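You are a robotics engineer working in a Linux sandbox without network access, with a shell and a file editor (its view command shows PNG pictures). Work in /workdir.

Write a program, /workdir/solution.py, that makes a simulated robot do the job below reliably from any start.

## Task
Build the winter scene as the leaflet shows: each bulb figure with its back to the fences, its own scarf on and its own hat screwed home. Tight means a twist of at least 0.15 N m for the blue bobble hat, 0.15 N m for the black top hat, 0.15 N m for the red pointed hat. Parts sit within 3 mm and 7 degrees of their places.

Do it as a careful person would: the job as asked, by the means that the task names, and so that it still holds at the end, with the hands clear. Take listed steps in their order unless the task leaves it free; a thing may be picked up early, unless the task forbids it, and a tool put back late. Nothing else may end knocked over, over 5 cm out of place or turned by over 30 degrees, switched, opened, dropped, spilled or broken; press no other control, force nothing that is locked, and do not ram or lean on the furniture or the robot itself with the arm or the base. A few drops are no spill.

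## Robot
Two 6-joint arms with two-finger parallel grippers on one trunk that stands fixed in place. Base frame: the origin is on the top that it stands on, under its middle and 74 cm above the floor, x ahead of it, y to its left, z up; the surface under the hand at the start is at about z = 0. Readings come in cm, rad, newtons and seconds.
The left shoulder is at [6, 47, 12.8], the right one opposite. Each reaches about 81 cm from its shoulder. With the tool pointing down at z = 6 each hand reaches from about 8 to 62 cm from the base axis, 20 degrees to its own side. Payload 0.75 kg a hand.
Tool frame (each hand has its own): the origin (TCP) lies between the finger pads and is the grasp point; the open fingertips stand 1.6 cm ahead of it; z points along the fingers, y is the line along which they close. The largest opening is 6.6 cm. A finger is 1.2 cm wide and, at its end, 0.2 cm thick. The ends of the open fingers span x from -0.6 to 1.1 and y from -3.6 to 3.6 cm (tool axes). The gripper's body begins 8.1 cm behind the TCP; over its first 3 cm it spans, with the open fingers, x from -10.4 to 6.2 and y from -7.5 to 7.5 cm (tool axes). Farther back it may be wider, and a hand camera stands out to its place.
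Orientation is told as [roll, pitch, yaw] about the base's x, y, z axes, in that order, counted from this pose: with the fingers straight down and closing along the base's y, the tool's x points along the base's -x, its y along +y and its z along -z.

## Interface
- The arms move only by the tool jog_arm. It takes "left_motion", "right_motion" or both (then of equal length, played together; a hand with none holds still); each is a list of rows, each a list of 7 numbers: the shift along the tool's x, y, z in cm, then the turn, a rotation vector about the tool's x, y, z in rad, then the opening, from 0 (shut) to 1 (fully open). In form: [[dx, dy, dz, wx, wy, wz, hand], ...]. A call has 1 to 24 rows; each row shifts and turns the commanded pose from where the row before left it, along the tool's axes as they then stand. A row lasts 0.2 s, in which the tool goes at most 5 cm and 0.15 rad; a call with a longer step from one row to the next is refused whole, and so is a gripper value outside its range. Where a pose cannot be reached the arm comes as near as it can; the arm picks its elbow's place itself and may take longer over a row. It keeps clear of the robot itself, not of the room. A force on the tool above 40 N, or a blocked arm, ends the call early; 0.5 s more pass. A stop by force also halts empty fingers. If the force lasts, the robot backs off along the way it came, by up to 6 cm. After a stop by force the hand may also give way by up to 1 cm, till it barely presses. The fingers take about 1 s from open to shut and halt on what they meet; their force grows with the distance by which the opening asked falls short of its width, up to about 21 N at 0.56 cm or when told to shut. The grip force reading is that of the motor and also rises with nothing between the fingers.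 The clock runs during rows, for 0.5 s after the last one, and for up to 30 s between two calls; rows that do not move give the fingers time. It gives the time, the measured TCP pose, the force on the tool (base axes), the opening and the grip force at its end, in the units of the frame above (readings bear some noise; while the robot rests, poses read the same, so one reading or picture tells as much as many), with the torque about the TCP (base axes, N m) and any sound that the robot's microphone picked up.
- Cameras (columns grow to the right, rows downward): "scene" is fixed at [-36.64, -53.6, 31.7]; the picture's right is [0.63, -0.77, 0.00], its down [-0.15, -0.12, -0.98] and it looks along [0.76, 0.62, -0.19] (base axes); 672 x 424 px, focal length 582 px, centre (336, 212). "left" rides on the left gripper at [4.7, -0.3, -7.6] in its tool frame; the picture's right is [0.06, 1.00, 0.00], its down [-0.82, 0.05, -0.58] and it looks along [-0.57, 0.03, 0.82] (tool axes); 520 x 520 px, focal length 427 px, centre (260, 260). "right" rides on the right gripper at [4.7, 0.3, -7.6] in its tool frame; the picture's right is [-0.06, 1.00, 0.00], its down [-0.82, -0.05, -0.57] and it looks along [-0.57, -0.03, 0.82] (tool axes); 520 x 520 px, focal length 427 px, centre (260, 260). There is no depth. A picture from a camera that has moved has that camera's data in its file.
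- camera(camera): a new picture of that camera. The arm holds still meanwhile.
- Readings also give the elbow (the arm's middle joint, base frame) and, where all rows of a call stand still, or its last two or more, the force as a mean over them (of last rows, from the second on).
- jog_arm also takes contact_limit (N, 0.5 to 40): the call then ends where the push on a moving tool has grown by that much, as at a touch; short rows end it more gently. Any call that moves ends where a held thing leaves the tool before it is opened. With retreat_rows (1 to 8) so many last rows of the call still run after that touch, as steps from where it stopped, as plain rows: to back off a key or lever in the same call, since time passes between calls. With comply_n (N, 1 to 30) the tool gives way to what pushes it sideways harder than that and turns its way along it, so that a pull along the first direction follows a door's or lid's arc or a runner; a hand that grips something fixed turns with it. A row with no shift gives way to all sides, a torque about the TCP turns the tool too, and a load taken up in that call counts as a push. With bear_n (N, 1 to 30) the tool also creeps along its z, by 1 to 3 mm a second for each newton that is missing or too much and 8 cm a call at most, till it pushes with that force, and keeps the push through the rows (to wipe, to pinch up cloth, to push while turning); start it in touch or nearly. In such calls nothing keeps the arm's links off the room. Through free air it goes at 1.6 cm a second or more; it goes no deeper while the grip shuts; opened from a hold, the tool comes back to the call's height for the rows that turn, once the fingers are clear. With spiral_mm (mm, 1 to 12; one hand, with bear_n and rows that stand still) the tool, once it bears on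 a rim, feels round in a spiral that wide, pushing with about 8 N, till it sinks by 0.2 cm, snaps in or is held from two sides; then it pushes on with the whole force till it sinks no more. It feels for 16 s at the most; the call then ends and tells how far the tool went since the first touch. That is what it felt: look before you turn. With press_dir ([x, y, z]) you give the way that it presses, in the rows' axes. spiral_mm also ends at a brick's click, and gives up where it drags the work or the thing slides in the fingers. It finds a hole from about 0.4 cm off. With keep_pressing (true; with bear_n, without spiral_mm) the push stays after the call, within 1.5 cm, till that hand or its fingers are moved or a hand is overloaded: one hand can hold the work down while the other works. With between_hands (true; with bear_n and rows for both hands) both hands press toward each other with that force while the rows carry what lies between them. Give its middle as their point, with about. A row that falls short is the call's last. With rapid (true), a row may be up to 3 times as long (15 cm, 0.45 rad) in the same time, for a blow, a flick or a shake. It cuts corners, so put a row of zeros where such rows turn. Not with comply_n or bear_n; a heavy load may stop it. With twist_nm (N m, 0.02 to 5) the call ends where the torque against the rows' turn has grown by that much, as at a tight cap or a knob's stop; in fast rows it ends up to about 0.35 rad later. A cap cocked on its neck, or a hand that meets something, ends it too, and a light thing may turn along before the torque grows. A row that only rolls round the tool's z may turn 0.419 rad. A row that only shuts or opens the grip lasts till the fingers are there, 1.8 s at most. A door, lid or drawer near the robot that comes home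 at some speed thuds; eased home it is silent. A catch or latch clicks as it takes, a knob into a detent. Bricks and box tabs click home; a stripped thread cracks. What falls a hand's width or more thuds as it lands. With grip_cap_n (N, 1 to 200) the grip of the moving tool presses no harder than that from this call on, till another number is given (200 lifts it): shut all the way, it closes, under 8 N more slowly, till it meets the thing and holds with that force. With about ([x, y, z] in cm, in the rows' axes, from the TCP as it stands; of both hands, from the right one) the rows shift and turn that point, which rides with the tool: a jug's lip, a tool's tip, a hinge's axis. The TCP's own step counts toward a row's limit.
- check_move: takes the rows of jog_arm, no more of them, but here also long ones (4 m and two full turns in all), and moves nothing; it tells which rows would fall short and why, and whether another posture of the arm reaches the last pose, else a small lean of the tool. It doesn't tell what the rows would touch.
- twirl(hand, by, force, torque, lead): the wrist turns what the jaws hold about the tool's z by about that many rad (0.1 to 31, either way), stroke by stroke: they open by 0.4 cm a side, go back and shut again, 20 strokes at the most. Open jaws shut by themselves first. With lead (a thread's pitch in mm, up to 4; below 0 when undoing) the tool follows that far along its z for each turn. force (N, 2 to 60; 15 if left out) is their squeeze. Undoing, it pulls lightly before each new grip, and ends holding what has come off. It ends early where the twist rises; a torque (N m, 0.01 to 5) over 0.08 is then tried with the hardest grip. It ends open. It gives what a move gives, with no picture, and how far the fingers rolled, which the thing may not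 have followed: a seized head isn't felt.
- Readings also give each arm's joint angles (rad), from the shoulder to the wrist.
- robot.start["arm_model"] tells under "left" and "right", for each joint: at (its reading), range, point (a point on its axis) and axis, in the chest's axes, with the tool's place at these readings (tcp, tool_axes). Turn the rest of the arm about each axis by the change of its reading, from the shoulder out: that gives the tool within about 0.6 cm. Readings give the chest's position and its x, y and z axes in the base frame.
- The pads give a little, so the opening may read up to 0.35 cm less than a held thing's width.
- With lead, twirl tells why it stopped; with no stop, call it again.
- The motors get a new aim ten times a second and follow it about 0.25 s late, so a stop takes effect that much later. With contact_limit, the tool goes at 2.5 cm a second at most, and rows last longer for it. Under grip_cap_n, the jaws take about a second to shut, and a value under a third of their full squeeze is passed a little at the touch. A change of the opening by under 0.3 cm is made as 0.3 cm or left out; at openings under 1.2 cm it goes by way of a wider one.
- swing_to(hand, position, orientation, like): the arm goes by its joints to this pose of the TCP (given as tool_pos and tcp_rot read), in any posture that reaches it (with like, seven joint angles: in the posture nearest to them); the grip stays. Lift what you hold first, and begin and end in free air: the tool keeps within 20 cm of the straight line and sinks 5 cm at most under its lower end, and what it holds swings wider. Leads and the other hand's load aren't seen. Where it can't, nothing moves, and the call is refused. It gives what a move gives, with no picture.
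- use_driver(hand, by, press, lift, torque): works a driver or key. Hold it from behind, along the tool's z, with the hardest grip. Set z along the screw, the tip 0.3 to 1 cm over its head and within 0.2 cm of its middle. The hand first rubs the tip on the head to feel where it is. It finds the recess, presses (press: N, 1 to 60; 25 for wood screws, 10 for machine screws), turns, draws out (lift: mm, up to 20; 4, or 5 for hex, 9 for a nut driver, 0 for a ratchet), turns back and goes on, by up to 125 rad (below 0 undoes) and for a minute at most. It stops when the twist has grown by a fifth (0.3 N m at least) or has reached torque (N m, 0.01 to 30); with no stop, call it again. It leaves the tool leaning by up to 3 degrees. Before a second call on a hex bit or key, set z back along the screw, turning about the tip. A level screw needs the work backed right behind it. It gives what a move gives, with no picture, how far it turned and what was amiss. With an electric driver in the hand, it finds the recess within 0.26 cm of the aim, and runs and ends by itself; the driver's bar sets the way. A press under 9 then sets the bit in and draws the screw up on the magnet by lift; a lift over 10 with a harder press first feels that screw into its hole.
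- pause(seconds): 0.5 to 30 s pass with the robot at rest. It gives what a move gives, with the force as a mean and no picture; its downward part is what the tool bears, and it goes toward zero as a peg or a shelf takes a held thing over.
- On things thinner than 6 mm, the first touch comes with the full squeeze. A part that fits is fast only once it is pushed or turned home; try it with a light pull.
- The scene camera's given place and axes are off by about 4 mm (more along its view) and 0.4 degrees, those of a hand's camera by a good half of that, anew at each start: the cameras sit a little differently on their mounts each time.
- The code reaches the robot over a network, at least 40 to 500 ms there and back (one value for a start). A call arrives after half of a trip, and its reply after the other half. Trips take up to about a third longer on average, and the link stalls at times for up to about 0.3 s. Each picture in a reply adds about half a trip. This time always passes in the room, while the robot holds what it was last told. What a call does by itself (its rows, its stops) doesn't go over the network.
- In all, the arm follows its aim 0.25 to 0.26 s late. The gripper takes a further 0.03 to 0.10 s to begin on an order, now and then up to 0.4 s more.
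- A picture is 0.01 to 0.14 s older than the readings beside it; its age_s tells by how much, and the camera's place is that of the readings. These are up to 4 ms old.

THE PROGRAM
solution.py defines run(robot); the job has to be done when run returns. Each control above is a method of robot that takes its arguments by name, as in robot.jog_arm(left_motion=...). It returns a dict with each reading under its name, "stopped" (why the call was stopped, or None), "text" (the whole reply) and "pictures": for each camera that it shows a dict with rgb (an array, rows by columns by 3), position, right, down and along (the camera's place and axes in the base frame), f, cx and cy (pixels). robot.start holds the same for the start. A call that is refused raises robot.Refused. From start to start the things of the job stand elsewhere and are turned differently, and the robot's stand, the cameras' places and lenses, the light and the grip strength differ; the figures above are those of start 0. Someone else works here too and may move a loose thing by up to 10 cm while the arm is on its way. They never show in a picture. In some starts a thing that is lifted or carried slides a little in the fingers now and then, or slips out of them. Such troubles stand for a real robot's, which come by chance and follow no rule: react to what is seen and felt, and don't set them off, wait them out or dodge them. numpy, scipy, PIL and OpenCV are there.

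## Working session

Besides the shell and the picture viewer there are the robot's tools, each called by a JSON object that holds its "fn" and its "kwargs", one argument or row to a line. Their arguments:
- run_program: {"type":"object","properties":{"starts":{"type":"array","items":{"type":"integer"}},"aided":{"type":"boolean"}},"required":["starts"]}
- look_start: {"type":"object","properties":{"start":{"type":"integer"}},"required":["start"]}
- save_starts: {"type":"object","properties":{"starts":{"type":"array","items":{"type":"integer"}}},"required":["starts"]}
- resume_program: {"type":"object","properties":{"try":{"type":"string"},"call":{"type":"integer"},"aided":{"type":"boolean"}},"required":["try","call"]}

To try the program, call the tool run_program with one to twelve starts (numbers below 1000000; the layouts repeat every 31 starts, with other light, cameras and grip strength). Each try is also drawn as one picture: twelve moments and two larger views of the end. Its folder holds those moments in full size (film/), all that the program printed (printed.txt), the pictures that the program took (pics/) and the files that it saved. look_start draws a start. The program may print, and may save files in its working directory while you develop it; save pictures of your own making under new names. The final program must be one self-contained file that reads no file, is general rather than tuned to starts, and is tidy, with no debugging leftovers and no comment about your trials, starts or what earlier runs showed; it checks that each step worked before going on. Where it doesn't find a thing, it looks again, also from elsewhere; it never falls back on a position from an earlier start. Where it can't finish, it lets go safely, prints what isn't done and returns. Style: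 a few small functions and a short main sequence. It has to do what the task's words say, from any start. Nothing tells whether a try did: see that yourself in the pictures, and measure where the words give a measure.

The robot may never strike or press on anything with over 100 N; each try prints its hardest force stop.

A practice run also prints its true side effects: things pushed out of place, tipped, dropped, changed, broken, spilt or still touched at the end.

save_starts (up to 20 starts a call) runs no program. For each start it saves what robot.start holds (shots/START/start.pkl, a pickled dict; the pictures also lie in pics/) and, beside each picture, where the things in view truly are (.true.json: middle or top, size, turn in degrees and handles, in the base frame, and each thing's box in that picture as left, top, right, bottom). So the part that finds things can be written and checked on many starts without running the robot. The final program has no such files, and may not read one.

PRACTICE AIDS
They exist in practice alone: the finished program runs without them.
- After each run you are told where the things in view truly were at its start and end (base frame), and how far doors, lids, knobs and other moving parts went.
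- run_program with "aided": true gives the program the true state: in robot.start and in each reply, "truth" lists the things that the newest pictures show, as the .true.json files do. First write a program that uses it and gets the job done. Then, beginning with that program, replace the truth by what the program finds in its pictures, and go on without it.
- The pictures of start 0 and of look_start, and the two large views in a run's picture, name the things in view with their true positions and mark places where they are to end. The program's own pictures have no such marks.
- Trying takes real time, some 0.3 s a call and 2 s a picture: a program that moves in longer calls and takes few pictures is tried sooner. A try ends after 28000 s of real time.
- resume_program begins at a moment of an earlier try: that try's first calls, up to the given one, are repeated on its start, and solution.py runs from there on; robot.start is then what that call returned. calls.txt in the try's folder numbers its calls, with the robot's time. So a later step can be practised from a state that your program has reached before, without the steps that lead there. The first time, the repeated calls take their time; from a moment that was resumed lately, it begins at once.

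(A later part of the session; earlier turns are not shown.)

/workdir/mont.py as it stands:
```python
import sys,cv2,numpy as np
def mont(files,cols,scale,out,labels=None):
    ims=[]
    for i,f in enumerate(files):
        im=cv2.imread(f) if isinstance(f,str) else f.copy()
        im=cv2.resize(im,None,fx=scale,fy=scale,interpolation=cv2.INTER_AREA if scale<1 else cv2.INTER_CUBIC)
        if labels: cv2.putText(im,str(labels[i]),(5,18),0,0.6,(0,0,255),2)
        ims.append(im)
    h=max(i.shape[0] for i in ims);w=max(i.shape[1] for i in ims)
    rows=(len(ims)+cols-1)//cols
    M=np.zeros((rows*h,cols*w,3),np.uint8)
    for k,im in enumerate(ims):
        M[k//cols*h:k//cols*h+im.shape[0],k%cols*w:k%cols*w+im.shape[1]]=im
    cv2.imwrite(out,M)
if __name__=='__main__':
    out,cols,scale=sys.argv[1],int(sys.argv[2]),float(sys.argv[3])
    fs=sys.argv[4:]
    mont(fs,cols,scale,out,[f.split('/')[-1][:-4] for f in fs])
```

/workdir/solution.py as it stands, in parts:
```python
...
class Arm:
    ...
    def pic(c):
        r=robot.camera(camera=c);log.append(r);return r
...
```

View /workdir/v/a.png

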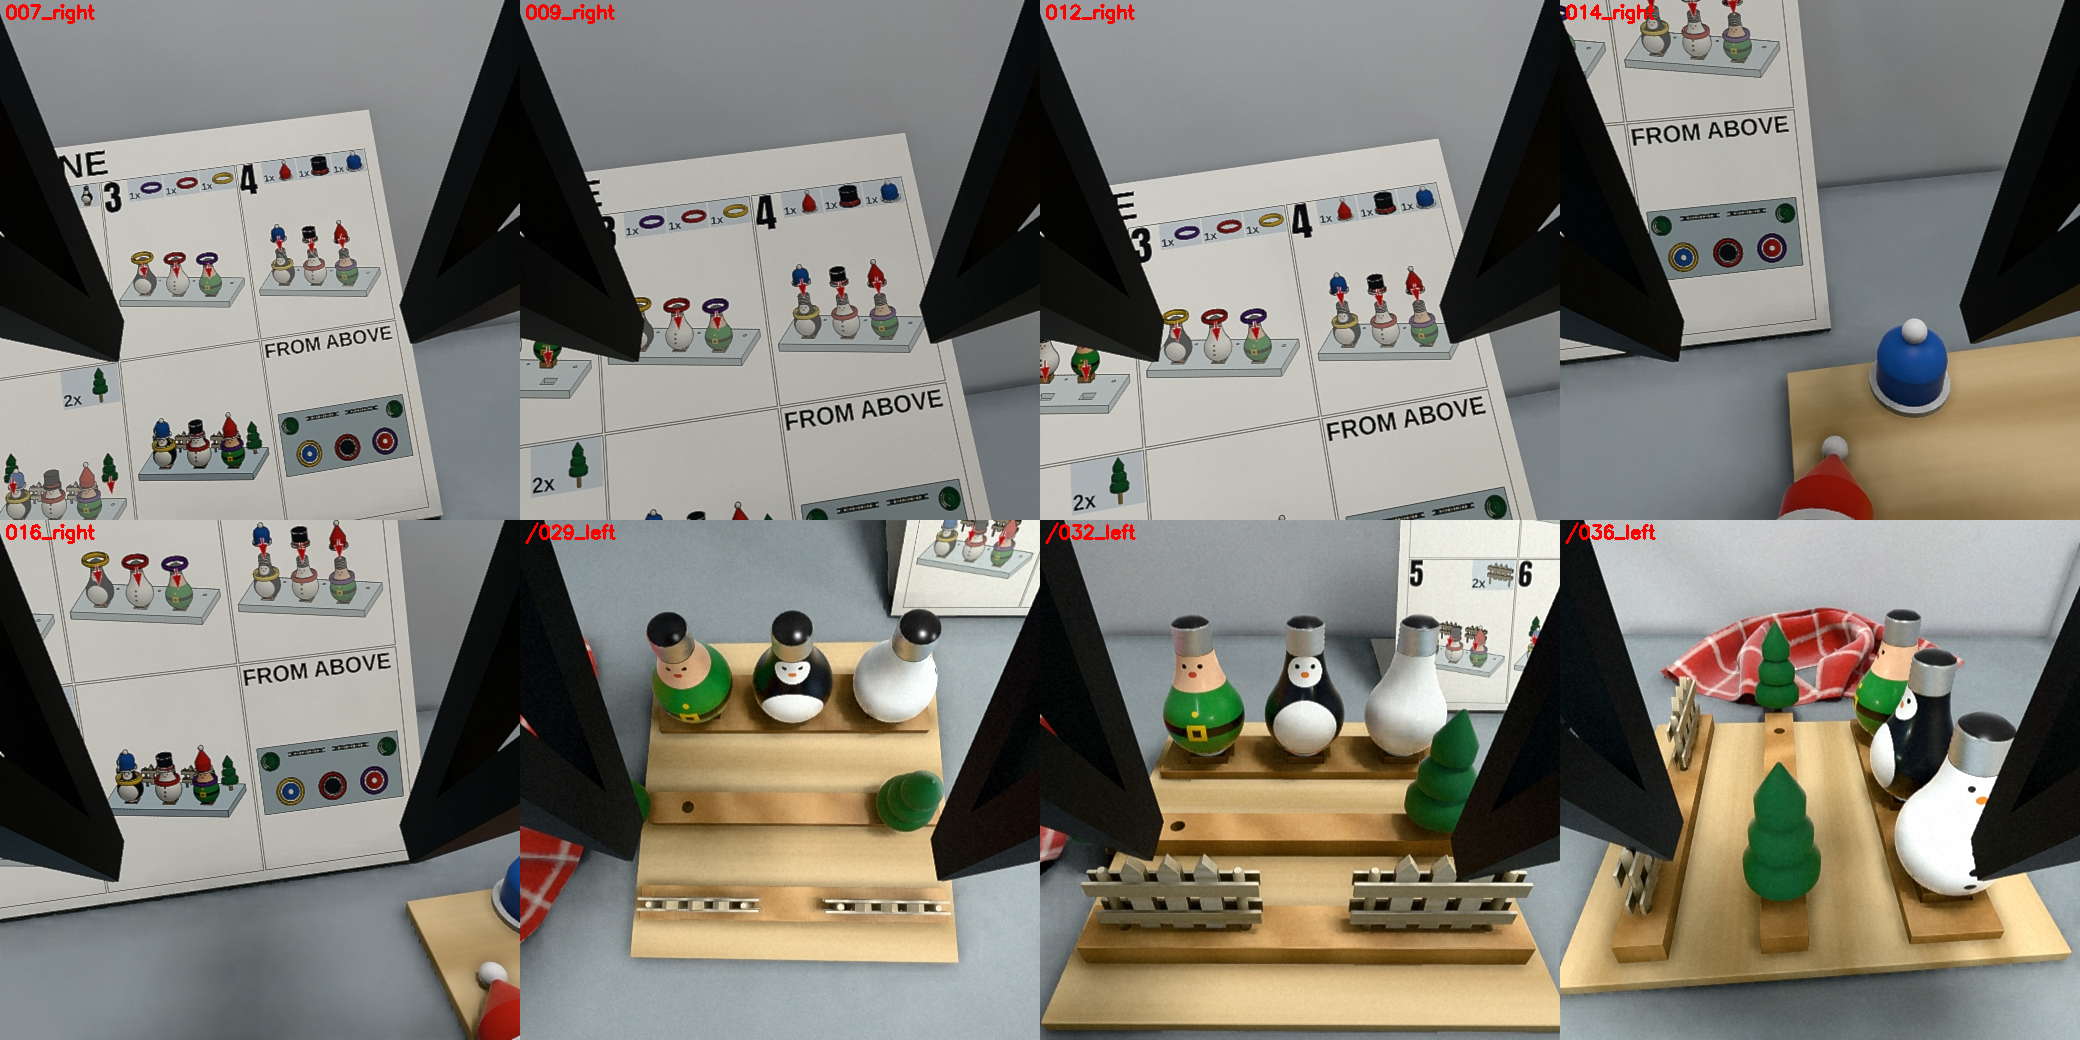

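```bash
cd /workdir; cat > exp/base1.py <<'E'
import numpy as np, cv2, json, pickle, time, os
from scipy.spatial.transform import Rotation as Rot
R0=np.diag([-1.,1,-1])
def rpy2R(r): return Rot.from_euler('xyz',r).as_matrix()@R0
def R2rpy(R): return Rot.from_matrix(R@R0).as_euler('xyz')
def ori(yaw=0,pitch=0,roll=0): return rpy2R(np.radians([roll,pitch,yaw]))
def Rz(a): c,s=np.cos(a),np.sin(a);return np.array([[c,-s,0],[s,c,0],[0,0,1.]])
def Ry(a): c,s=np.cos(a),np.sin(a);return np.array([[c,0,s],[0,1.,0],[-s,0,c]])
def Rx(a): c,s=np.cos(a),np.sin(a);return np.array([[1.,0,0],[0,c,-s],[0,s,c]])
L1,L2,L3,BEND=30.594,30.,19.97,np.arctan2(6,30)
LO=np.array([-3.054,-1.815,.035,-3.054,-1.83,-3.054]);HI=np.array([3.054,1.222,3.107,3.054,2.199,3.054])
def fk(side,q):
    s=1 if side=='right' else -1
    A=Rz(s*q[0]);e=np.array([6,-47*s,12.8])+A@Ry(q[1]+BEND)@[0,0,L1]
    B=A@Ry(q[1]+q[2]);w=e+B[:,2]*L2
    R=B@Rz(s*q[3])@Ry(q[4])@Rz(s*q[5])
    return w+L3*R[:,2],R
def ik(side,p,R):
    s=1 if side=='right' else -1
    w=p-L3*R[:,2]-[6,-47*s,12.8];r=np.hypot(w[0],w[1]);d=np.linalg.norm(w)
    c=(d*d-L1*L1-L2*L2)/(2*L1*L2)
    if abs(c)>.995:return None
    g=np.arccos(c);a=np.arctan2(r,w[2])-np.arctan2(L2*np.sin(g),L1+L2*c)
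    q1=s*np.arctan2(w[1],w[0]);q2=a-BEND;q3=g+BEND
    M=(Rz(s*q1)@Ry(q2+q3)).T@R
    q=np.array([q1,q2,q3,s*np.arctan2(M[1,2],M[0,2]),np.arccos(M[2,2]),s*np.arctan2(M[2,1],-M[2,0])])
    return q if np.all(q>LO+.03) and np.all(q<HI-.03) else None
class Arm:
    def __init__(s,robot,side):
        s.r=robot;s.side=side;s.last=robot.start;s.g=1.0;s.quiet=False
        s.p,s.R=s.meas()
    def meas(s): return np.array(s.last[s.side+'_tool_pos']),rpy2R(s.last[s.side+'_tcp_rot'])
    def q(s): return np.delete(s.last[s.side+'_joint angles'],2)
    def play(s,poses,**k):
        rows=[]
        for p,R in poses:
            rows.append([float(x) for x in [*(s.R.T@(p-s.p)),*Rot.from_matrix(s.R.T@R).as_rotvec(),s.g]]);s.p,s.R=p,R
        for i in range(0,len(rows),24):
            s.last=s.r.jog_arm(**{s.side+'_motion':rows[i:i+24]},**k)
            if s.last['stopped']:break
        m,Rm=s.meas()
        extra=[l for l in s.last['text'].split('\n') if not l.startswith(('left_','right_','time_s','chest','right joints','left joints'))]
        if not s.quiet or extra: print(s.side,'t',s.last['time_s'],'cmd',np.round(s.p,2),'err',np.round(m-s.p,2),np.round(np.degrees(Rot.from_matrix(Rm@s.R.T).as_rotvec()),1),'F',s.last[s.side+'_force'],s.last['stopped'],extra)
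        if s.last['stopped'] or np.linalg.norm(m-s.p)>2: s.p,s.R=m,Rm
        return s.last
    def go(s,p,R=None,step=3.,**k):
        if R is None:R=s.R
        p=np.array(p,float);w=Rot.from_matrix(s.R.T@R).as_rotvec()
        n=int(max(1,np.ceil(np.linalg.norm(p-s.p)/step),np.ceil(np.linalg.norm(w)/.14)))
        return s.play([(s.p+(p-s.p)*t,s.R@Rot.from_rotvec(w*t).as_matrix()) for t in np.arange(1,n+1)/n],**k)
    def goj(s,p,R):
        q0=ik(s.side,s.p,s.R);q1=ik(s.side,np.array(p,float),R)
        if q0 is None:q0=s.q()
        if q1 is None: print('unreachable',p);return None
        for n in range(1,200):
            P=[fk(s.side,q0+(q1-q0)*t) for t in np.arange(n+1)/n];P[0]=(s.p,s.R)
            if all(np.linalg.norm(a[0]-b[0])<4.5 and Rot.from_matrix(a[1].T@b[1]).magnitude()<.145 for a,b in zip(P,P[1:])):break
        return s.play(P[1:])
    def grip(s,g,**k):
        s.g=g
        s.last=s.r.jog_arm(**{s.side+'_motion':[[0,0,0,0,0,0,g]]},**k);return s.last
def view(t,dist,R,row=200):
    d=np.array([-.57,0,.82])+np.array([-.82,0,-.57])*(row-260)/427;d/=np.linalg.norm(d)
    return np.array(t)-R@(d*dist+[4.7,0,-7.6]),R
def truth(r,name): return [t for t in r['truth'] if name in t['name']]
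E
cat exp/base1.py > solution.py; cat >> solution.py <<'E'
def run(robot):
    A={s:Arm(robot,s) for s in('left','right')}
    log=[]
    rng=np.random.default_rng(1)
    pl=truth(robot.start,'plaque')[0]
    for s,y in(('left',38),('right',-38)):
        A[s].go(A[s].p+[0,0,4]);A[s].goj([26,y,28],ori())
    for s,y in(('left',38),('right',-38)):
        a=A[s];n=0
        while n<22:
            R=ori(rng.uniform(-180,180),rng.uniform(-35,35),rng.uniform(-15,15))
            p,R=view(np.array(pl['centre'])+[rng.uniform(-6,6),rng.uniform(-3,3),0],rng.uniform(24,36),R,rng.uniform(120,260))
            q=ik(s,p,R)
            if q is None or p[2]<17 or p[0]>45 or p[0]<15 or q[4]<.4 or (p-20*R[:,2])[0]<14 or (p-20*R[:,2])[0]>46:continue
            a.goj(p,R);n+=1
            r=robot.camera(camera=s)
            log.append(dict(side=s,pic=r['pictures'][s],truth=r['truth'],read={k:v for k,v in a.last.items() if k not in('truth','text')},cmd=(a.p,a.R)))
        a.goj([26,y,28],ori())
    pickle.dump(log,open('log.pkl','wb'))
E
```

```text
(no output)
```

{"fn": "run_program", "kwargs": {
  "starts": [0,6,13],
  "aided": true
}}

```text
start 0: the program ran to its end; ended at 225 s after 101 calls; force stops 0; side effects: none; picture: runs/005_start0/film.png
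truly, at the start (base frame, cm): pale blue plaque middle [26.8, 6.3, 0.9], turned -8.0 degrees; penguin bulb middle [44.4, 37.1, 6.6], turned -89.0 degrees; yellow scarf ring middle [31.0, -30.3, 2.0], turned 90.0 degrees; snowman bulb middle [44.5, 29.6, 6.6], turned 1.0 degrees; red scarf ring middle [31.0, -14.7, 2.0], turned 90.0 degrees; elf bulb middle [44.3, 44.6, 6.6], turned -89.0 degrees; purple scarf ring middle [31.0, -22.5, 2.0], turned 90.0 degrees; wooden fir tree middle [35.2, 49.6, 4.9], turned 1.0 degrees; craft stick fence middle [28.4, 42.9, 4.0], turned -89.0 degrees; wooden fir tree middle [35.5, 29.0, 5.7], turned 91.0 degrees; craft stick fence middle [28.5, 30.9, 4.0], turned -89.0 degrees; blue bobble hat middle [48.2, -17.1, 3.1], turned -9.0 degrees; black top hat middle [23.2, -10.2, 2.2], turned 83.0 degrees; red pointed hat middle [42.3, -12.0, 2.2], turned 80.0 degrees; figure board middle [37.4, 37.1, 1.2], turned -89.0 degrees; hat board middle [37.0, -22.5, 0.8], turned -90.0 degrees
truly, at the end (base frame, cm): pale blue plaque middle [26.8, 6.3, 0.9], turned -8.0 degrees; penguin bulb middle [44.4, 37.1, 6.6], turned -89.0 degrees; yellow scarf ring middle [31.0, -30.3, 2.0], turned 90.0 degrees; snowman bulb middle [44.5, 29.6, 6.6], turned 1.0 degrees; red scarf ring middle [31.0, -14.7, 2.0], turned 90.0 degrees; elf bulb middle [44.3, 44.6, 6.6], turned -89.0 degrees; purple scarf ring middle [31.0, -22.5, 2.0], turned 90.0 degrees; wooden fir tree middle [35.2, 49.6, 4.9], turned 1.0 degrees; craft stick fence middle [28.4, 42.9, 4.0], turned -89.0 degrees; wooden fir tree middle [35.5, 29.0, 5.7], turned 91.0 degrees; craft stick fence middle [28.5, 30.9, 4.0], turned -89.0 degrees; blue bobble hat middle [48.2, -17.1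, 3.1], turned -9.0 degrees; black top hat middle [23.2, -10.2, 2.2], turned 83.0 degrees; red pointed hat middle [42.3, -12.0, 2.2], turned 80.0 degrees; figure board middle [37.4, 37.1, 1.2], turned -89.0 degrees; yellow t-shirt middle [43.2, -46.9, 3.1], its own corners (two of the hem, then the upper outer ends) [[44.3, -50.1, 0.9], [45.0, -47.5, 0.1], [51.8, -41.1, 0.1], [33.2, -49.6, 0.2]], the middle of its top edge [41.5, -42.5, 0.2], 21% lying open
d [17.93 -1.77 21.65] err [ 1.31  0.41 -1.06] [  8.6   1.4 -21.8] F [-1.9, -10.5, -4.6] None ["right hand out of reach, approached as far as the arm can: row 15 (row 15: the arm would meet the robot's body; short by 0.2 cm and 0.052 rad)"]
right t 128.0 cmd [27.43  0.99 23.1 ] err [ 1.37 -2.87 -2.01] [  7.7   1.9 -21.4] F [3.8, 10.3, 3.1] None []
right t 135.6 cmd [24.55 -1.99 23.34] err [-0.06 -0.29  0.3 ] [ 0.1 -0.8  1.2] F [3.3, 7.5, 2.1] None []
right t 140.7 cmd [25.27 -1.46 20.9 ] err [ 0.35 -0.72  0.8 ] [ 0.8 -0.4 -0.6] F [-4.2, -9.3, -4.1] None []
right t 142.7 cmd [24.13 -0.91 20.39] err [ 0.05 -0.56  0.84] [ 0.8 -0.9  1.2] F [-5.3, -10.1, -5.0] None []
right t 146.1 cmd [37.83 -9.94 19.71] err [ 0.26 -0.05  0.24] [ 0.3  0.4 -0.1] F [7.4, 7.4, 1.9] None []
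right t 150.2 cmd [26.57  6.34 17.72] err [ 0.01 -0.7   0.7 ] [ 0.8 -0.3 -0.4] F [-2.7, -11.0, -3.0] None []
right t 155.3 cmd [27.45 -7.43 22.17] err [-0.02 -0.2   0.37] [ 0.1 -0.4  1.4] F [4.9, 6.8, 2.4] None []
right t 158.1 cmd [20.19  1.74 24.2 ] err [ 0.12 -0.6   0.78] [ 0.6 -0.9 -0.1] F [-3.0, -12.1, -5.6] None []
right t 163.6 cmd [23.35  8.2  24.19] err [-0.29 -0.38  0.93] [ 0.9 -1.2  1. ] F [0.3, 0.1, 1.1] None []
right t 169.6 cmd [37.26 -5.49 21.3 ] err [ 0.1  -0.08 -0.01] [0.4 0.3 0. ] F [8.2, 10.3, 2.9] None []
right t 177.2 cmd [17.56  5.47 19.45] err [ 2.09 -0.83  0.07] [-4.9 -7.8 14.4] F [3.5, 8.9, 1.3] None ["right hand out of reach, approached as far as the arm can: row 3 (row 3: the arm would meet the robot's body; short by 0.9 cm and 0.14 rad)"]
right t 183.1 cmd [32.74 -1.5  17.09] err [-0.46 -0.19  0.66] [ 1.   0.3 -0.1] F [-6.6, -9.4, -3.5] None []
right t 186.3 cmd [25.62  0.88 25.98] err [-0.19  0.03 -0.14] [ 0.3  0.6 -0.8] F [2.8, 8.1, 1.7] None []
right t 194.6 cmd [25.06  0.58 23.56] err [-0.34 -0.07  0.84] [ 1.2 -0.5  0.8] F [2.1, 2.5, 3.0] None []
right t 200.4 cmd [35.73 -7.19 18.6 ] err [-0.25  0.2  -0.19] [ 0.4  0.9 -0.1] F [7.7, 8.0, 2.0] None []
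right t 206.3 cmd [23.61  5.51 25.2 ] err [-0.   -0.57  0.66] [ 0.7 -0.1  0.3] F [-3.0, -8.4, -3.4] None []
right t 212.4 cmd [31.15 -4.75 19.74] err [-0.31  0.18 -0.05] [ 0.7  0.8 -0.1] F [5.2, 8.3, 1.1] None []
right t 215.0 cmd [32.5  -1.59 20.  ] err [-0.01 -0.34  0.74] [1.3 0.1 0. ] F [-7.4, -11.8, -5.1] None []
right t 220.6 cmd [34.6   3.58 18.11] err [-0.34  0.2  -0.39] [0.2 0.5 0.8] F [9.0, 12.2, 2.8] None []
right t 224.6 cmd [ 26. -38.  28.] err [ 0.02 -0.13 -0.05] [ 2.3  0.1 -0.4] F [2.6, 3.2, 2.6] None []

start 6: the program ran to its end; ended at 200 s after 99 calls; force stops 0; side effects: none; picture: runs/005_start6/film.png
truly, at the start (base frame, cm): pale blue plaque middle [33.9, -2.6, 0.9], turned 18.0 degrees; penguin bulb middle [44.5, 28.4, 6.6], turned -95.0 degrees; yellow scarf ring middle [31.0, -40.3, 2.0], turned 90.0 degrees; snowman bulb middle [43.9, 20.9, 6.6], turned -5.0 degrees; red scarf ring middle [31.0, -24.7, 2.0], turned 90.0 degrees; elf bulb middle [45.2, 35.9, 6.6], turned -95.0 degrees; purple scarf ring middle [31.0, -32.5, 2.0], turned 90.0 degrees; wooden fir tree middle [37.6, 27.2, 5.7], turned 71.0 degrees; craft stick fence middle [29.1, 35.8, 4.0], turned -95.0 degrees; wooden fir tree middle [34.9, 21.2, 5.7], turned 85.0 degrees; blue bobble hat middle [38.3, -27.6, 3.1], turned 36.0 degrees; black top hat middle [50.8, -39.5, 2.3], turned -14.0 degrees; red pointed hat middle [50.0, -29.3, 2.0], turned 150.0 degrees; hat board middle [37.0, -32.5, 0.8], turned -90.0 degrees; winter scene leaflet middle [63.0, -2.5, 13.3], turned -90.0 degrees; figure board middle [37.6, 29.0, 1.2], turned -95.0 degrees
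truly, at the end (base frame, cm): pale blue plaque middle [33.9, -2.6, 0.9], turned 18.0 degrees; penguin bulb middle [44.5, 28.4, 6.6], turned -95.0 degrees; yellow scarf ring middle [31.0, -40.3, 2.0], turned 90.0 degrees; snowman bulb middle [43.9, 20.9, 6.6], turned -5.0 degrees; red scarf ring middle [31.0, -24.7, 2.0], turned 90.0 degrees; elf bulb middle [45.2, 35.9, 6.6], turned -95.0 degrees; purple scarf ring middle [31.0, -32.5, 2.0], turned 90.0 degrees; wooden fir tree middle [37.6, 27.2, 5.7], turned 71.0 degrees; craft stick fence middle [29.1, 35.8, 4.0], turned -95.0 degrees; wooden fir tree middle [34.9, 21.2, 5.7], turned 85.0 degrees; craft stick fence middle [28.1, 23.8, 4.0], turned -95.0 degrees; blue bobble hat middle [38.3, -27.6, 3.1], turned 36.0 degrees; black top hat middle [50.8, -39.5, 2.3], turned -14.0 degrees; red pointed hat middle [50.0, -29.3, 2.0], turned 150.0 degrees; hat board middle [37.0, -32.5, 0.8], turned -90.0 degrees; figure board middle [37.6, 29.0, 1.2], turned -95.0 degrees
-0.6  0.4 -1.3] F [3.3, -1.8, 4.1] None []
right t 105.9 cmd [24.66 -3.43 19.45] err [ 0.13 -0.43 -0.12] [-0.8 -0.6 -0.1] F [-1.6, -6.9, -2.6] None []
right t 112.7 cmd [ 39.84 -10.4   17.09] err [-0.33  0.05  0.02] [-0.2 -0.1 -0.3] F [-6.8, -5.7, -1.9] None []
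right t 115.6 cmd [32.72 -8.02 25.98] err [ 0.23  0.09 -0.53] [-0.6  0.  -0.7] F [4.3, 6.6, 1.1] None []
right t 117.7 cmd [31.22 -0.8  25.51] err [-0.03 -0.18 -0.17] [-0.3  0.  -0.5] F [-3.3, -9.4, -4.8] None []
right t 122.3 cmd [25.77 -5.29 23.26] err [-0.19  0.09 -0.1 ] [-0.5 -0.3  0.8] F [-3.7, -11.1, -4.6] None []
right t 125.8 cmd [34.91 -2.03 22.6 ] err [-0.34  0.15  0.14] [-0.  -0.4 -0.1] F [-0.9, -1.6, 1.6] None []
right t 133.4 cmd [32.16 -8.32 23.56] err [ 0.05  0.25 -0.63] [-0.8 -0.3  0.9] F [5.6, 6.8, 1.2] None []
right t 139.1 cmd [ 42.83 -16.09  18.6 ] err [-0.14  0.07  0.31] [ 0.1 -0.2 -0.2] F [-3.1, -1.2, 0.3] None []
right t 144.8 cmd [30.71 -3.39 25.2 ] err [ 0.34 -0.02 -0.79] [-1.   0.1  0.1] F [5.3, 5.6, 1.1] None []
right t 150.6 cmd [ 38.25 -13.65  19.74] err [-0.05  0.2   0.42] [ 0.2 -0.4 -0.2] F [0.2, 1.4, 2.3] None []
right t 153.9 cmd [36.68 -0.44 22.62] err [ 0.06 -0.2  -0.05] [-0.2  0.  -0.6] F [-7.7, -12.0, -5.9] None []
right t 155.9 cmd [34.46 -2.46 24.35] err [ 0.21  0.07 -0.12] [-0.  -0.   0.5] F [1.3, 2.6, 1.7] None []
right t 159.4 cmd [ 39.6  -10.49  20.  ] err [ 0.13  0.21 -0.85] [-1.   0.3  0.7] F [9.9, 9.8, 2.8] None []
right t 164.7 cmd [41.7  -5.32 18.11] err [-0.04  0.09  0.17] [-0.1 -0.5  0.9] F [0.0, 1.0, 2.6] None []
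right t 167.8 cmd [32.07 -4.13 19.66] err [ 0.39 -0.23 -0.05] [-0.7 -0.3 -0.9] F [-8.4, -8.8, -3.5] None []
right t 169.8 cmd [39.88 -6.4  20.87] err [ 0.08  0.23 -1.01] [-0.7  0.6  0.7] F [9.3, 7.0, 2.3] None []
right t 174.7 cmd [ 36.19 -12.24  24.8 ] err [ 0.29  0.13 -0.65] [-0.8  0.2 -0.8] F [6.9, 8.2, 4.5] None []
right t 178.5 cmd [28.48 -6.75 23.54] err [ 0.54 -0.01 -0.65] [-0.8 -0.1  0. ] F [6.6, 7.2, 2.6] None []
right t 184.0 cmd [28.09 -7.91 22.21] err [ 0.22  0.07 -0.51] [-0.8  0.2 -0.9] F [3.7, 8.8, 1.5] None []
right t 186.3 cmd [29.19 -2.62 22.88] err [ 0.1  -0.45 -0.18] [-0.5 -0.1 -0.9] F [-3.0, -7.8, -4.3] None []
right t 190.4 cmd [ 24.65 -14.71  20.24] err [ 0.05  0.14 -0.2 ] [-0.9 -0.4  0.8] F [2.8, 4.6, 1.5] None []
right t 194.0 cmd [34.12 -5.9  21.44] err [-0.27 -0.05 -0.05] [-0.3 -0.1 -0. ] F [-5.6, -7.6, -3.3] None []
right t 199.7 cmd [ 26. -38.  28.] err [0.16 0.14 0.05] [ 0.3 -0.1  0.7] F [3.3, 2.8, 3.0] None []

start 13: the program ran to its end; ended at 211 s after 103 calls; force stops 0; side effects: none; picture: runs/005_start13/film.png
truly, at the start (base frame, cm): pale blue plaque middle [32.7, 6.9, 0.9], turned 0.0 degrees; penguin bulb middle [44.0, 37.5, 6.6], turned -90.0 degrees; yellow scarf ring middle [31.1, -29.7, 2.0], turned 86.0 degrees; snowman bulb middle [44.0, 30.0, 6.6], turned 0.0 degrees; red scarf ring middle [32.2, -14.2, 2.0], turned 86.0 degrees; elf bulb middle [44.0, 45.0, 6.6], turned -90.0 degrees; purple scarf ring middle [31.6, -21.9, 2.0], turned 86.0 degrees; wooden fir tree middle [35.0, 45.5, 5.7], turned 90.0 degrees; craft stick fence middle [28.0, 43.5, 4.0], turned -90.0 degrees; wooden fir tree middle [35.0, 29.5, 5.7], turned 90.0 degrees; craft stick fence middle [28.0, 31.5, 4.0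], turned -90.0 degrees; blue bobble hat middle [24.4, -11.9, 2.9], turned 71.0 degrees; black top hat middle [48.0, -31.9, 2.5], turned 65.0 degrees; red pointed hat middle [38.6, -32.4, 2.2], turned -29.0 degrees; hat board middle [37.6, -22.4, 0.8], turned -94.0 degrees; figure board middle [37.0, 37.5, 1.2], turned -90.0 degrees
truly, at the end (base frame, cm): pale blue plaque middle [32.7, 6.9, 0.9], turned 0.0 degrees; penguin bulb middle [44.0, 37.5, 6.6], turned -90.0 degrees; yellow scarf ring middle [31.1, -29.7, 2.0], turned 86.0 degrees; snowman bulb middle [44.0, 30.0, 6.6], turned 0.0 degrees; red scarf ring middle [32.2, -14.2, 2.0], turned 86.0 degrees; elf bulb middle [44.0, 45.0, 6.6], turned -90.0 degrees; purple scarf ring middle [31.6, -21.9, 2.0], turned 86.0 degrees; wooden fir tree middle [35.0, 45.5, 5.7], turned 90.0 degrees; craft stick fence middle [28.0, 43.5, 4.0], turned -90.0 degrees; wooden fir tree middle [35.0, 29.5, 5.7], turned 90.0 degrees; craft stick fence middle [28.0, 31.5, 4.0], turned -90.0 degrees; blue bobble hat middle [24.4, -11.9, 2.9], turned 71.0 degrees; black top hat middle [48.0, -31.9, 2.5], turned 65.0 degrees; red pointed hat middle [38.6, -32.4, 2.2], turned -29.0 degrees; figure board middle [37.0, 37.5, 1.2], turned -90.0 degrees; yellow t-shirt middle [43.2, -46.9, 3.1], its own corners (two of the hem, then the upper outer ends) [[44.3, -50.1, 0.9], [45.0, -47.5, 0.1], [51.8, -41.1, 0.1], [33.2, -49.6, 0.2]], the middle of its top edge [41.5, -42.5, 0.2], 21% lying open
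.83 -1.17 21.65] err [ 0.1  -0.18  0.11] [-0.1 -0.3 -0.4] F [-2.4, -9.8, -3.8] None []
right t 120.2 cmd [33.33  1.59 23.1 ] err [-0.25  0.08  0.16] [-0.1 -0.1 -0. ] F [-3.2, -5.3, -1.2] None []
right t 124.4 cmd [17.89  5.09 18.02] err [ 3.93 -0.11  0.28] [-5.9 -2.8 34.9] F [4.3, 15.7, 3.4] None ["right hand out of reach, approached as far as the arm can: row 16 (row 16: the arm would meet the robot's body; short by 0.3 cm and 0.052 rad)"]
right t 128.3 cmd [30.45 -1.39 23.34] err [-0.55  0.02  0.15] [-0.  -0.1  1. ] F [4.4, 8.1, 2.4] None []
right t 133.1 cmd [31.17 -0.86 20.9 ] err [-0.19 -0.35  0.87] [ 0.9  0.3 -0.5] F [-6.3, -11.8, -5.1] None []
right t 134.6 cmd [30.03 -0.31 20.39] err [-0.49 -0.17  0.85] [ 0.6 -0.4  0.6] F [-6.8, -12.1, -6.2] None []
right t 137.6 cmd [43.73 -9.34 19.71] err [-0.26  0.01 -0.19] [ 0.5  1.1 -0.2] F [9.8, 7.3, 3.4] None []
right t 142.7 cmd [18.5   6.99 23.17] err [ 1.44 -0.78  0.62] [-0.7 -1.4 11.3] F [0.4, -2.4, -0.3] None ["right hand out of reach, approached as far as the arm can: row 21 (row 21: the arm would meet the robot's body; short by 0.6 cm and 0.052 rad)"]
right t 151.3 cmd [32.47  6.94 17.72] err [0.89 1.95 1.16] [-0.2 -1.3 11.1] F [-2.8, -5.4, -0.3] None []
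right t 156.4 cmd [33.35 -6.83 22.17] err [ 0.43  0.31 -0.67] [-0.9  0.2  1.1] F [5.4, 6.4, 1.0] None []
right t 158.4 cmd [26.09  2.34 24.2 ] err [ 0.4   0.05 -0.3 ] [-0.4  0.4  0. ] F [-2.9, -6.7, -2.3] None []
right t 165.0 cmd [23.46  6.07 19.45] err [ 0.86 -0.02 -1.01] [-1.4 -0.3  0.2] F [4.9, 9.9, 1.8] None []
right t 171.7 cmd [38.64 -0.9  17.09] err [ 0.2   0.01 -0.15] [-0.4  0.4  0. ] F [-6.0, -7.7, -1.4] None []
right t 174.5 cmd [31.52  1.48 25.98] err [ 0.73  0.17 -1.13] [-0.7  0.6 -0.2] F [4.5, 12.6, 4.3] None []
right t 182.2 cmd [30.96  1.18 23.56] err [ 0.21 -0.   -0.17] [-0.6 -0.4  0.8] F [-8.3, -9.6, -4.7] None []
right t 187.6 cmd [41.63 -6.59 18.6 ] err [ 0.38  0.2  -1.01] [-1.   1.   0.2] F [10.4, 9.6, 2.0] None []
right t 193.2 cmd [29.51  6.11 25.2 ] err [ 0.79 -0.1  -1.51] [-1.7  0.5  0.1] F [3.0, 4.8, -0.7] None []
right t 198.9 cmd [37.05 -4.15 19.74] err [ 0.26  0.36 -0.93] [-0.8  0.8  0. ] F [8.0, 10.1, 2.9] None []
right t 202.9 cmd [31.1   5.15 24.16] err [ 0.74 -0.2  -0.01] [-0.3  0.2 -0.3] F [-3.7, -8.6, -2.9] None []
right t 205.8 cmd [26.89  1.59 22.21] err [ 0.58  0.14 -1.  ] [-1.2  0.1  0.3] F [3.7, 11.4, 2.9] None []
right t 210.6 cmd [ 26. -38.  28.] err [ 0.64  0.1  -0.05] [0.3 0.  0.9] F [2.7, 2.4, 2.7] None []
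```

```bash
ls /workdir/runs
```

```text
002_start1
004_start0
005_start0
005_start13
005_start6
```

```bash
cd /workdir; python3 - <<'E'
from mont import *
import glob,pickle
log=pickle.load(open('runs/005_start13/log.pkl','rb'))
ims=[l['pic']['rgb'][:,:,::-1].copy() for l in log]
idx=[0,1,2,3,4,5,6,7,23,24,26,30]
mont([ims[i] for i in idx],4,.9,'v/a.png',idx)
E
```

```text
(no output)
```

View /workdir/v/a.png

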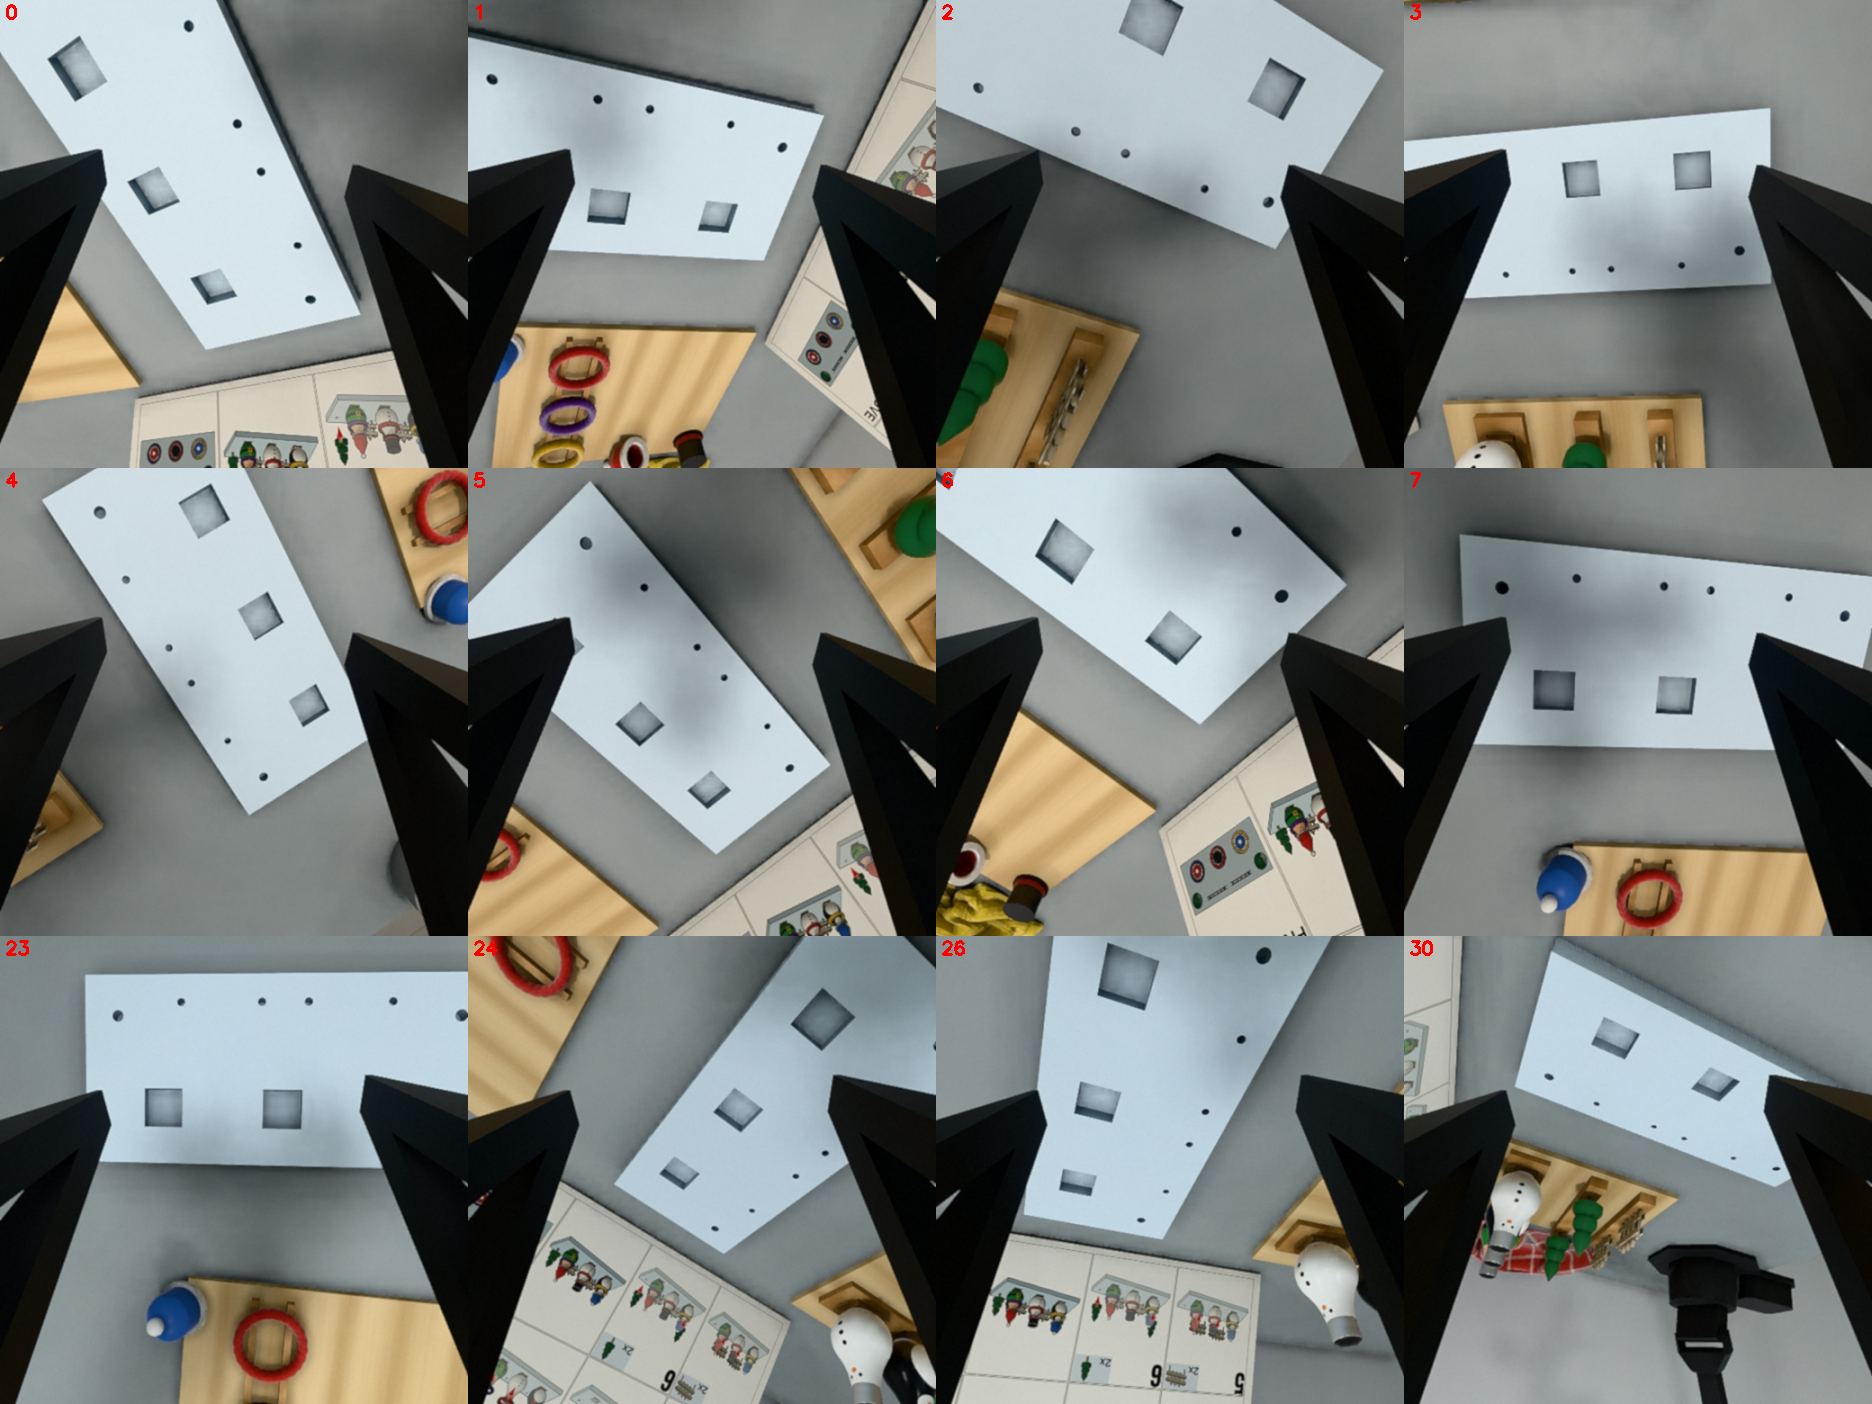

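```bash
cd /workdir; cat > exp/rect.py <<'E'
import sys; sys.path.insert(0,'/workdir'); sys.path.insert(0,'/workdir/exp')
from mont import *
from base1 import *
def camR(p): return np.array([p['right'],p['down'],p['along']]).T
def proj(p,X):
    c=(np.asarray(X)-p['position'])@camR(p)
    return np.stack([p['f']*c[...,0]/c[...,2]+p['cx'],p['f']*c[...,1]/c[...,2]+p['cy']],-1)
if __name__=='__main__':
  out=[]
  for run,idx in (('005_start13',[3,4,7,23]),('005_start0',[3,4,7,23]),('005_start6',[3,4,7,23])):
    log=pickle.load(open(f'runs/{run}/log.pkl','rb'))
    for i in idx:
        l=log[i];t=truth(l,'plaque')[0]
        x,y=np.meshgrid(np.arange(-17,17,1/14),np.arange(9,-9,-1/14))
        X=np.stack([x,y,x*0+.9],-1)@Rz(np.radians(t['yaw'])).T+t['centre']
        u=proj(l['pic'],X).astype(np.float32)-.5
        im=cv2.remap(l['pic']['rgb'][:,:,::-1],u[...,0],u[...,1],1)
        cv2.rectangle(im,(28,28),(448,224),(0,0,255))
        out.append(im)
  mont(out,4,1,'v/a.png')
E
python3 exp/rect.py
```

```text
(no output)
```

View /workdir/v/a.png

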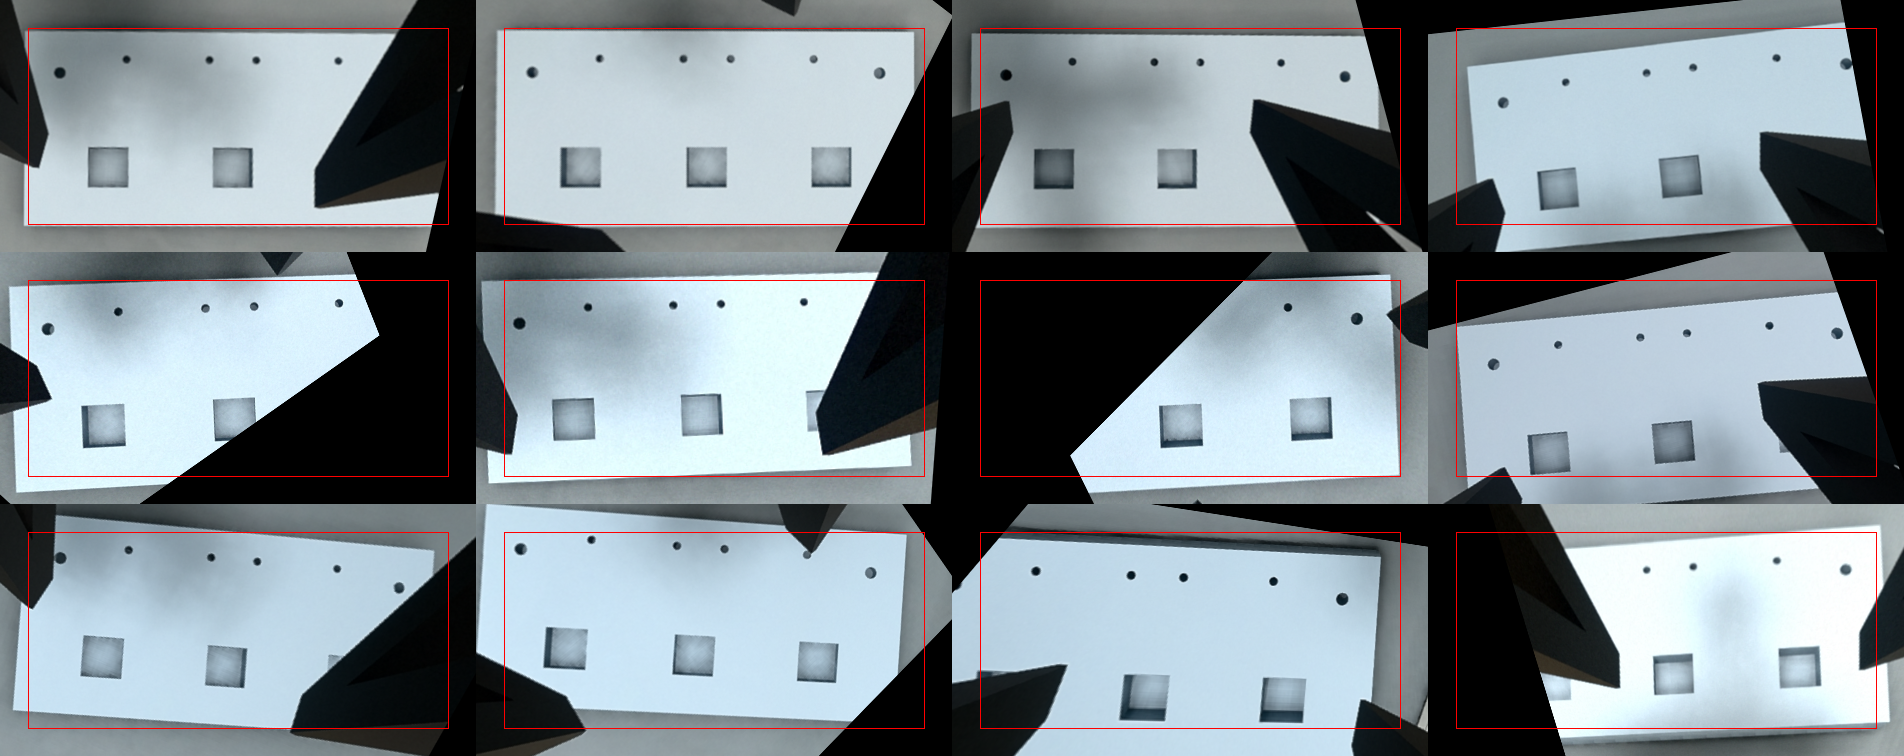

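```bash
cd /workdir; cat > exp/pfit.py <<'E'
from rect import *
from scipy.optimize import least_squares
G0=np.array([9.,-2.8,1.45,1.7,7.7,5.0,.3,12.5,4.0,.42,15,7])
def model(g=G0):
    P=[];N=[];K=[]
    def rect(cx,cy,a,b,sign,step,k):
        for n,h,w in(((1,0),a,b),((-1,0),a,b),((0,1),b,a),((0,-1),b,a)):
            n=np.array(n,float);t=np.array([-n[1],n[0]])
            for s in np.linspace(-1,1,step[abs(int(n[1]))]):
                P.append(np.array([cx,cy])+n*h+t*s*(w-.3));N.append(n*sign);K.append(k)
    rect(0,0,g[10],g[11],1,(14,30),0)
    for x in(-g[0],0,g[0]):rect(x,g[1],g[2],g[2],-1,(5,5),1)
    for x,y,r in[(s*x,g[5],g[6]) for s in(1,-1) for x in g[3:5]]+[(s*g[7],g[8],g[9]) for s in(1,-1)]:
        for a in np.arange(10)*np.pi/5:
            n=np.array([np.cos(a),np.sin(a)]);P.append(np.array([x,y])+r*n);N.append(-n);K.append(2)
    P=np.array(P);N=np.array(N)
    return np.c_[P,np.full(len(P),1.8)],np.c_[N,np.zeros(len(N))],np.array(K)
def pj(f,Rc,pc,X):
    c=(X-pc)@Rc;return f*c[...,:2]/c[...,2:]+259.5
def match(gray,f,Rc,pc,P,N,reach):
    T=np.cross(N,[0,0,1]);u=pj(f,Rc,pc,P);t=pj(f,Rc,pc,P+.01*T)-u;n=np.c_[t[:,1],-t[:,0]];n/=np.linalg.norm(n,axis=1)[:,None]
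    n*=np.sign(((pj(f,Rc,pc,P+.01*N)-u)*n).sum(1))[:,None]
    s=np.arange(-reach-2,reach+2.01,.5)
    q=(u[:,None]+n[:,None]*s[None,:,None]).astype(np.float32)
    pr=cv2.remap(gray,q[...,0],q[...,1],1,borderMode=cv2.BORDER_CONSTANT,borderValue=np.nan)
    g=(pr[:,:-4]-pr[:,4:]);s=s[2:-2]
    ok=~np.isnan(g).any(1);g=np.nan_to_num(g)
    k=np.argmax(g[:,1:-1]*np.exp(-.5*(s[1:-1]/reach)**2),1)+1;i=np.arange(len(k))
    a,b,c=g[i,k-1],g[i,k],g[i,k+1]
    d=s[k]+.25*np.clip((a-c)/np.minimum(a-2*b+c,-1e-6),-1,1)
    ok&=(b>8)&(pr[i,k]>70)&(b>=a)&(b>=c)
    return u+n*d[:,None],n,ok
def fit(pic,tp,yaw,g=G0):
    P,N,K=model(g);f=pic['f']
    gray=cv2.GaussianBlur(pic['rgb'].astype(np.float32).mean(2),(0,0),.7)
    Rw=Rz(yaw);Rc=Rw.T@camR(pic);pc=Rw.T@(pic['position']-[tp[0],tp[1],0])
    # coarse search
    gb=cv2.GaussianBlur(np.maximum(gray,60),(0,0),1.5);best=(-1e9,)
    S=5;x,y=np.meshgrid(np.arange(-20,20,1/S),np.arange(-12,12,1/S))
    u=pj(f,Rc,pc,np.stack([x,y,x*0+1.8],-1)).astype(np.float32)
    top=cv2.GaussianBlur(cv2.remap(gb,u[...,0],u[...,1],1,borderMode=cv2.BORDER_CONSTANT,borderValue=np.nan),(5,5),1)
    gy,gx=[np.nan_to_num(a) for a in np.gradient(top)];m=np.hypot(gx,gy)+3;gx/=m;gy/=m
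    sh=np.stack(np.meshgrid(np.arange(-15,16),np.arange(-15,16)),-1).reshape(-1,2)
    for a in np.radians(np.arange(-10,11,1.)):
      for sc in(.94,.97,1,1.03,1.06):
        Q=sc*P@Rz(a).T;M=N@Rz(a).T;ij=np.round((Q[:,:2]+[20,12])*S).astype(int)[None]+sh[:,None]
        I=np.clip(ij[...,1],0,top.shape[0]-1);J=np.clip(ij[...,0],0,top.shape[1]-1)
        s_=-(gx[I,J]*M[:,0]+gy[I,J]*M[:,1]).sum(1);k=s_.argmax()
        if s_[k]>best[0]:best=(s_[k],a,sc,sh[k]/S)
    _,a,sc,d=best
    pc=Rz(-a)@(pc-[*d,1.8])/sc+[0,0,1.8];Rc=Rz(-a)@Rc
    for reach in(8,6,4,3,2,2,2):
        q,n,ok=match(gray,f,Rc,pc,P,N,reach)
        ok&=(K>0)|(((pc-P)*N).sum(1)<0)
        def res(x):return ((pj(f,Rot.from_rotvec(x[:3]).as_matrix()@Rc,pc+x[3:],P[ok])-q[ok])*n[ok]).sum(1)
        r=least_squares(res,np.zeros(6),loss='cauchy',f_scale=reach/6)
        Rc=Rot.from_rotvec(r.x[:3]).as_matrix()@Rc;pc=pc+r.x[3:]
    cov=np.linalg.inv(r.jac.T@r.jac+1e-9*np.eye(6))*.3**2
    return dict(Rc=Rc,pc=pc,q=q,n=n,ok=ok,mad=np.median(abs(r.fun)),sd=np.sqrt(np.diag(cov)),f=f)
if __name__=='__main__':
  for run in sys.argv[1:]:
    log=pickle.load(open(f'runs/{run}/log.pkl','rb'));F=[]
    for l in log:
        t=truth(l,'plaque')[0];l['fit']=fit(l['pic'],t['centre'],np.radians(t['yaw']));l['tp']=t
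    for side in('left','right'):
        F=[l['fit'] for l in log if l['side']==side and l['fit']['mad']<.4 and l['fit']['ok'].sum()>80]
        def res(x):
            g=G0.copy();g[:10]=x[:10];P,N,K=model(g);out=[]
            for i,f in enumerate(F):
                y=x[12+6*i:18+6*i];ok=f['ok']
                u=pj(f['f']*(1+x[10]),Rot.from_rotvec(y[:3]).as_matrix()@f['Rc'],f['pc']+y[3:],P[ok])-259.5
                u=u*(1+x[11]*(u**2).sum(1)[:,None]/427**2)+259.5
                out.append(((u-f['q'][ok])*f['n'][ok]).sum(1))
            return np.concatenate(out)
        r=least_squares(res,np.r_[G0[:10],np.zeros(2+6*len(F))],loss='cauchy',f_scale=.4,max_nfev=12)
        print(run,side,len(F),np.round(r.x[:12],3),np.median(abs(r.fun)).round(3))
    pickle.dump([{k:v for k,v in l.items() if k!='pic'}|{'cam':{k:v for k,v in l['pic'].items() if k!='rgb'}} for l in log],open(f'runs/{run}/fit.pkl','wb'))
E
cd /workdir; time PYTHONPATH=exp python3 exp/pfit.py 005_start13 005_start0 005_start6
```

```text
Traceback (most recent call last):
  File "/workdir/exp/pfit.py", line 1, in <module>
    from rect import *
  File "/workdir/exp/rect.py", line 2, in <module>
    from mont import *
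  File "/workdir/mont.py", line 1, in <module>
    import sys,cv2,numpy as np
ModuleNotFoundError: No module named 'cv2'

real	0m0.041s
user	0m0.037s
sys	0m0.004s
```

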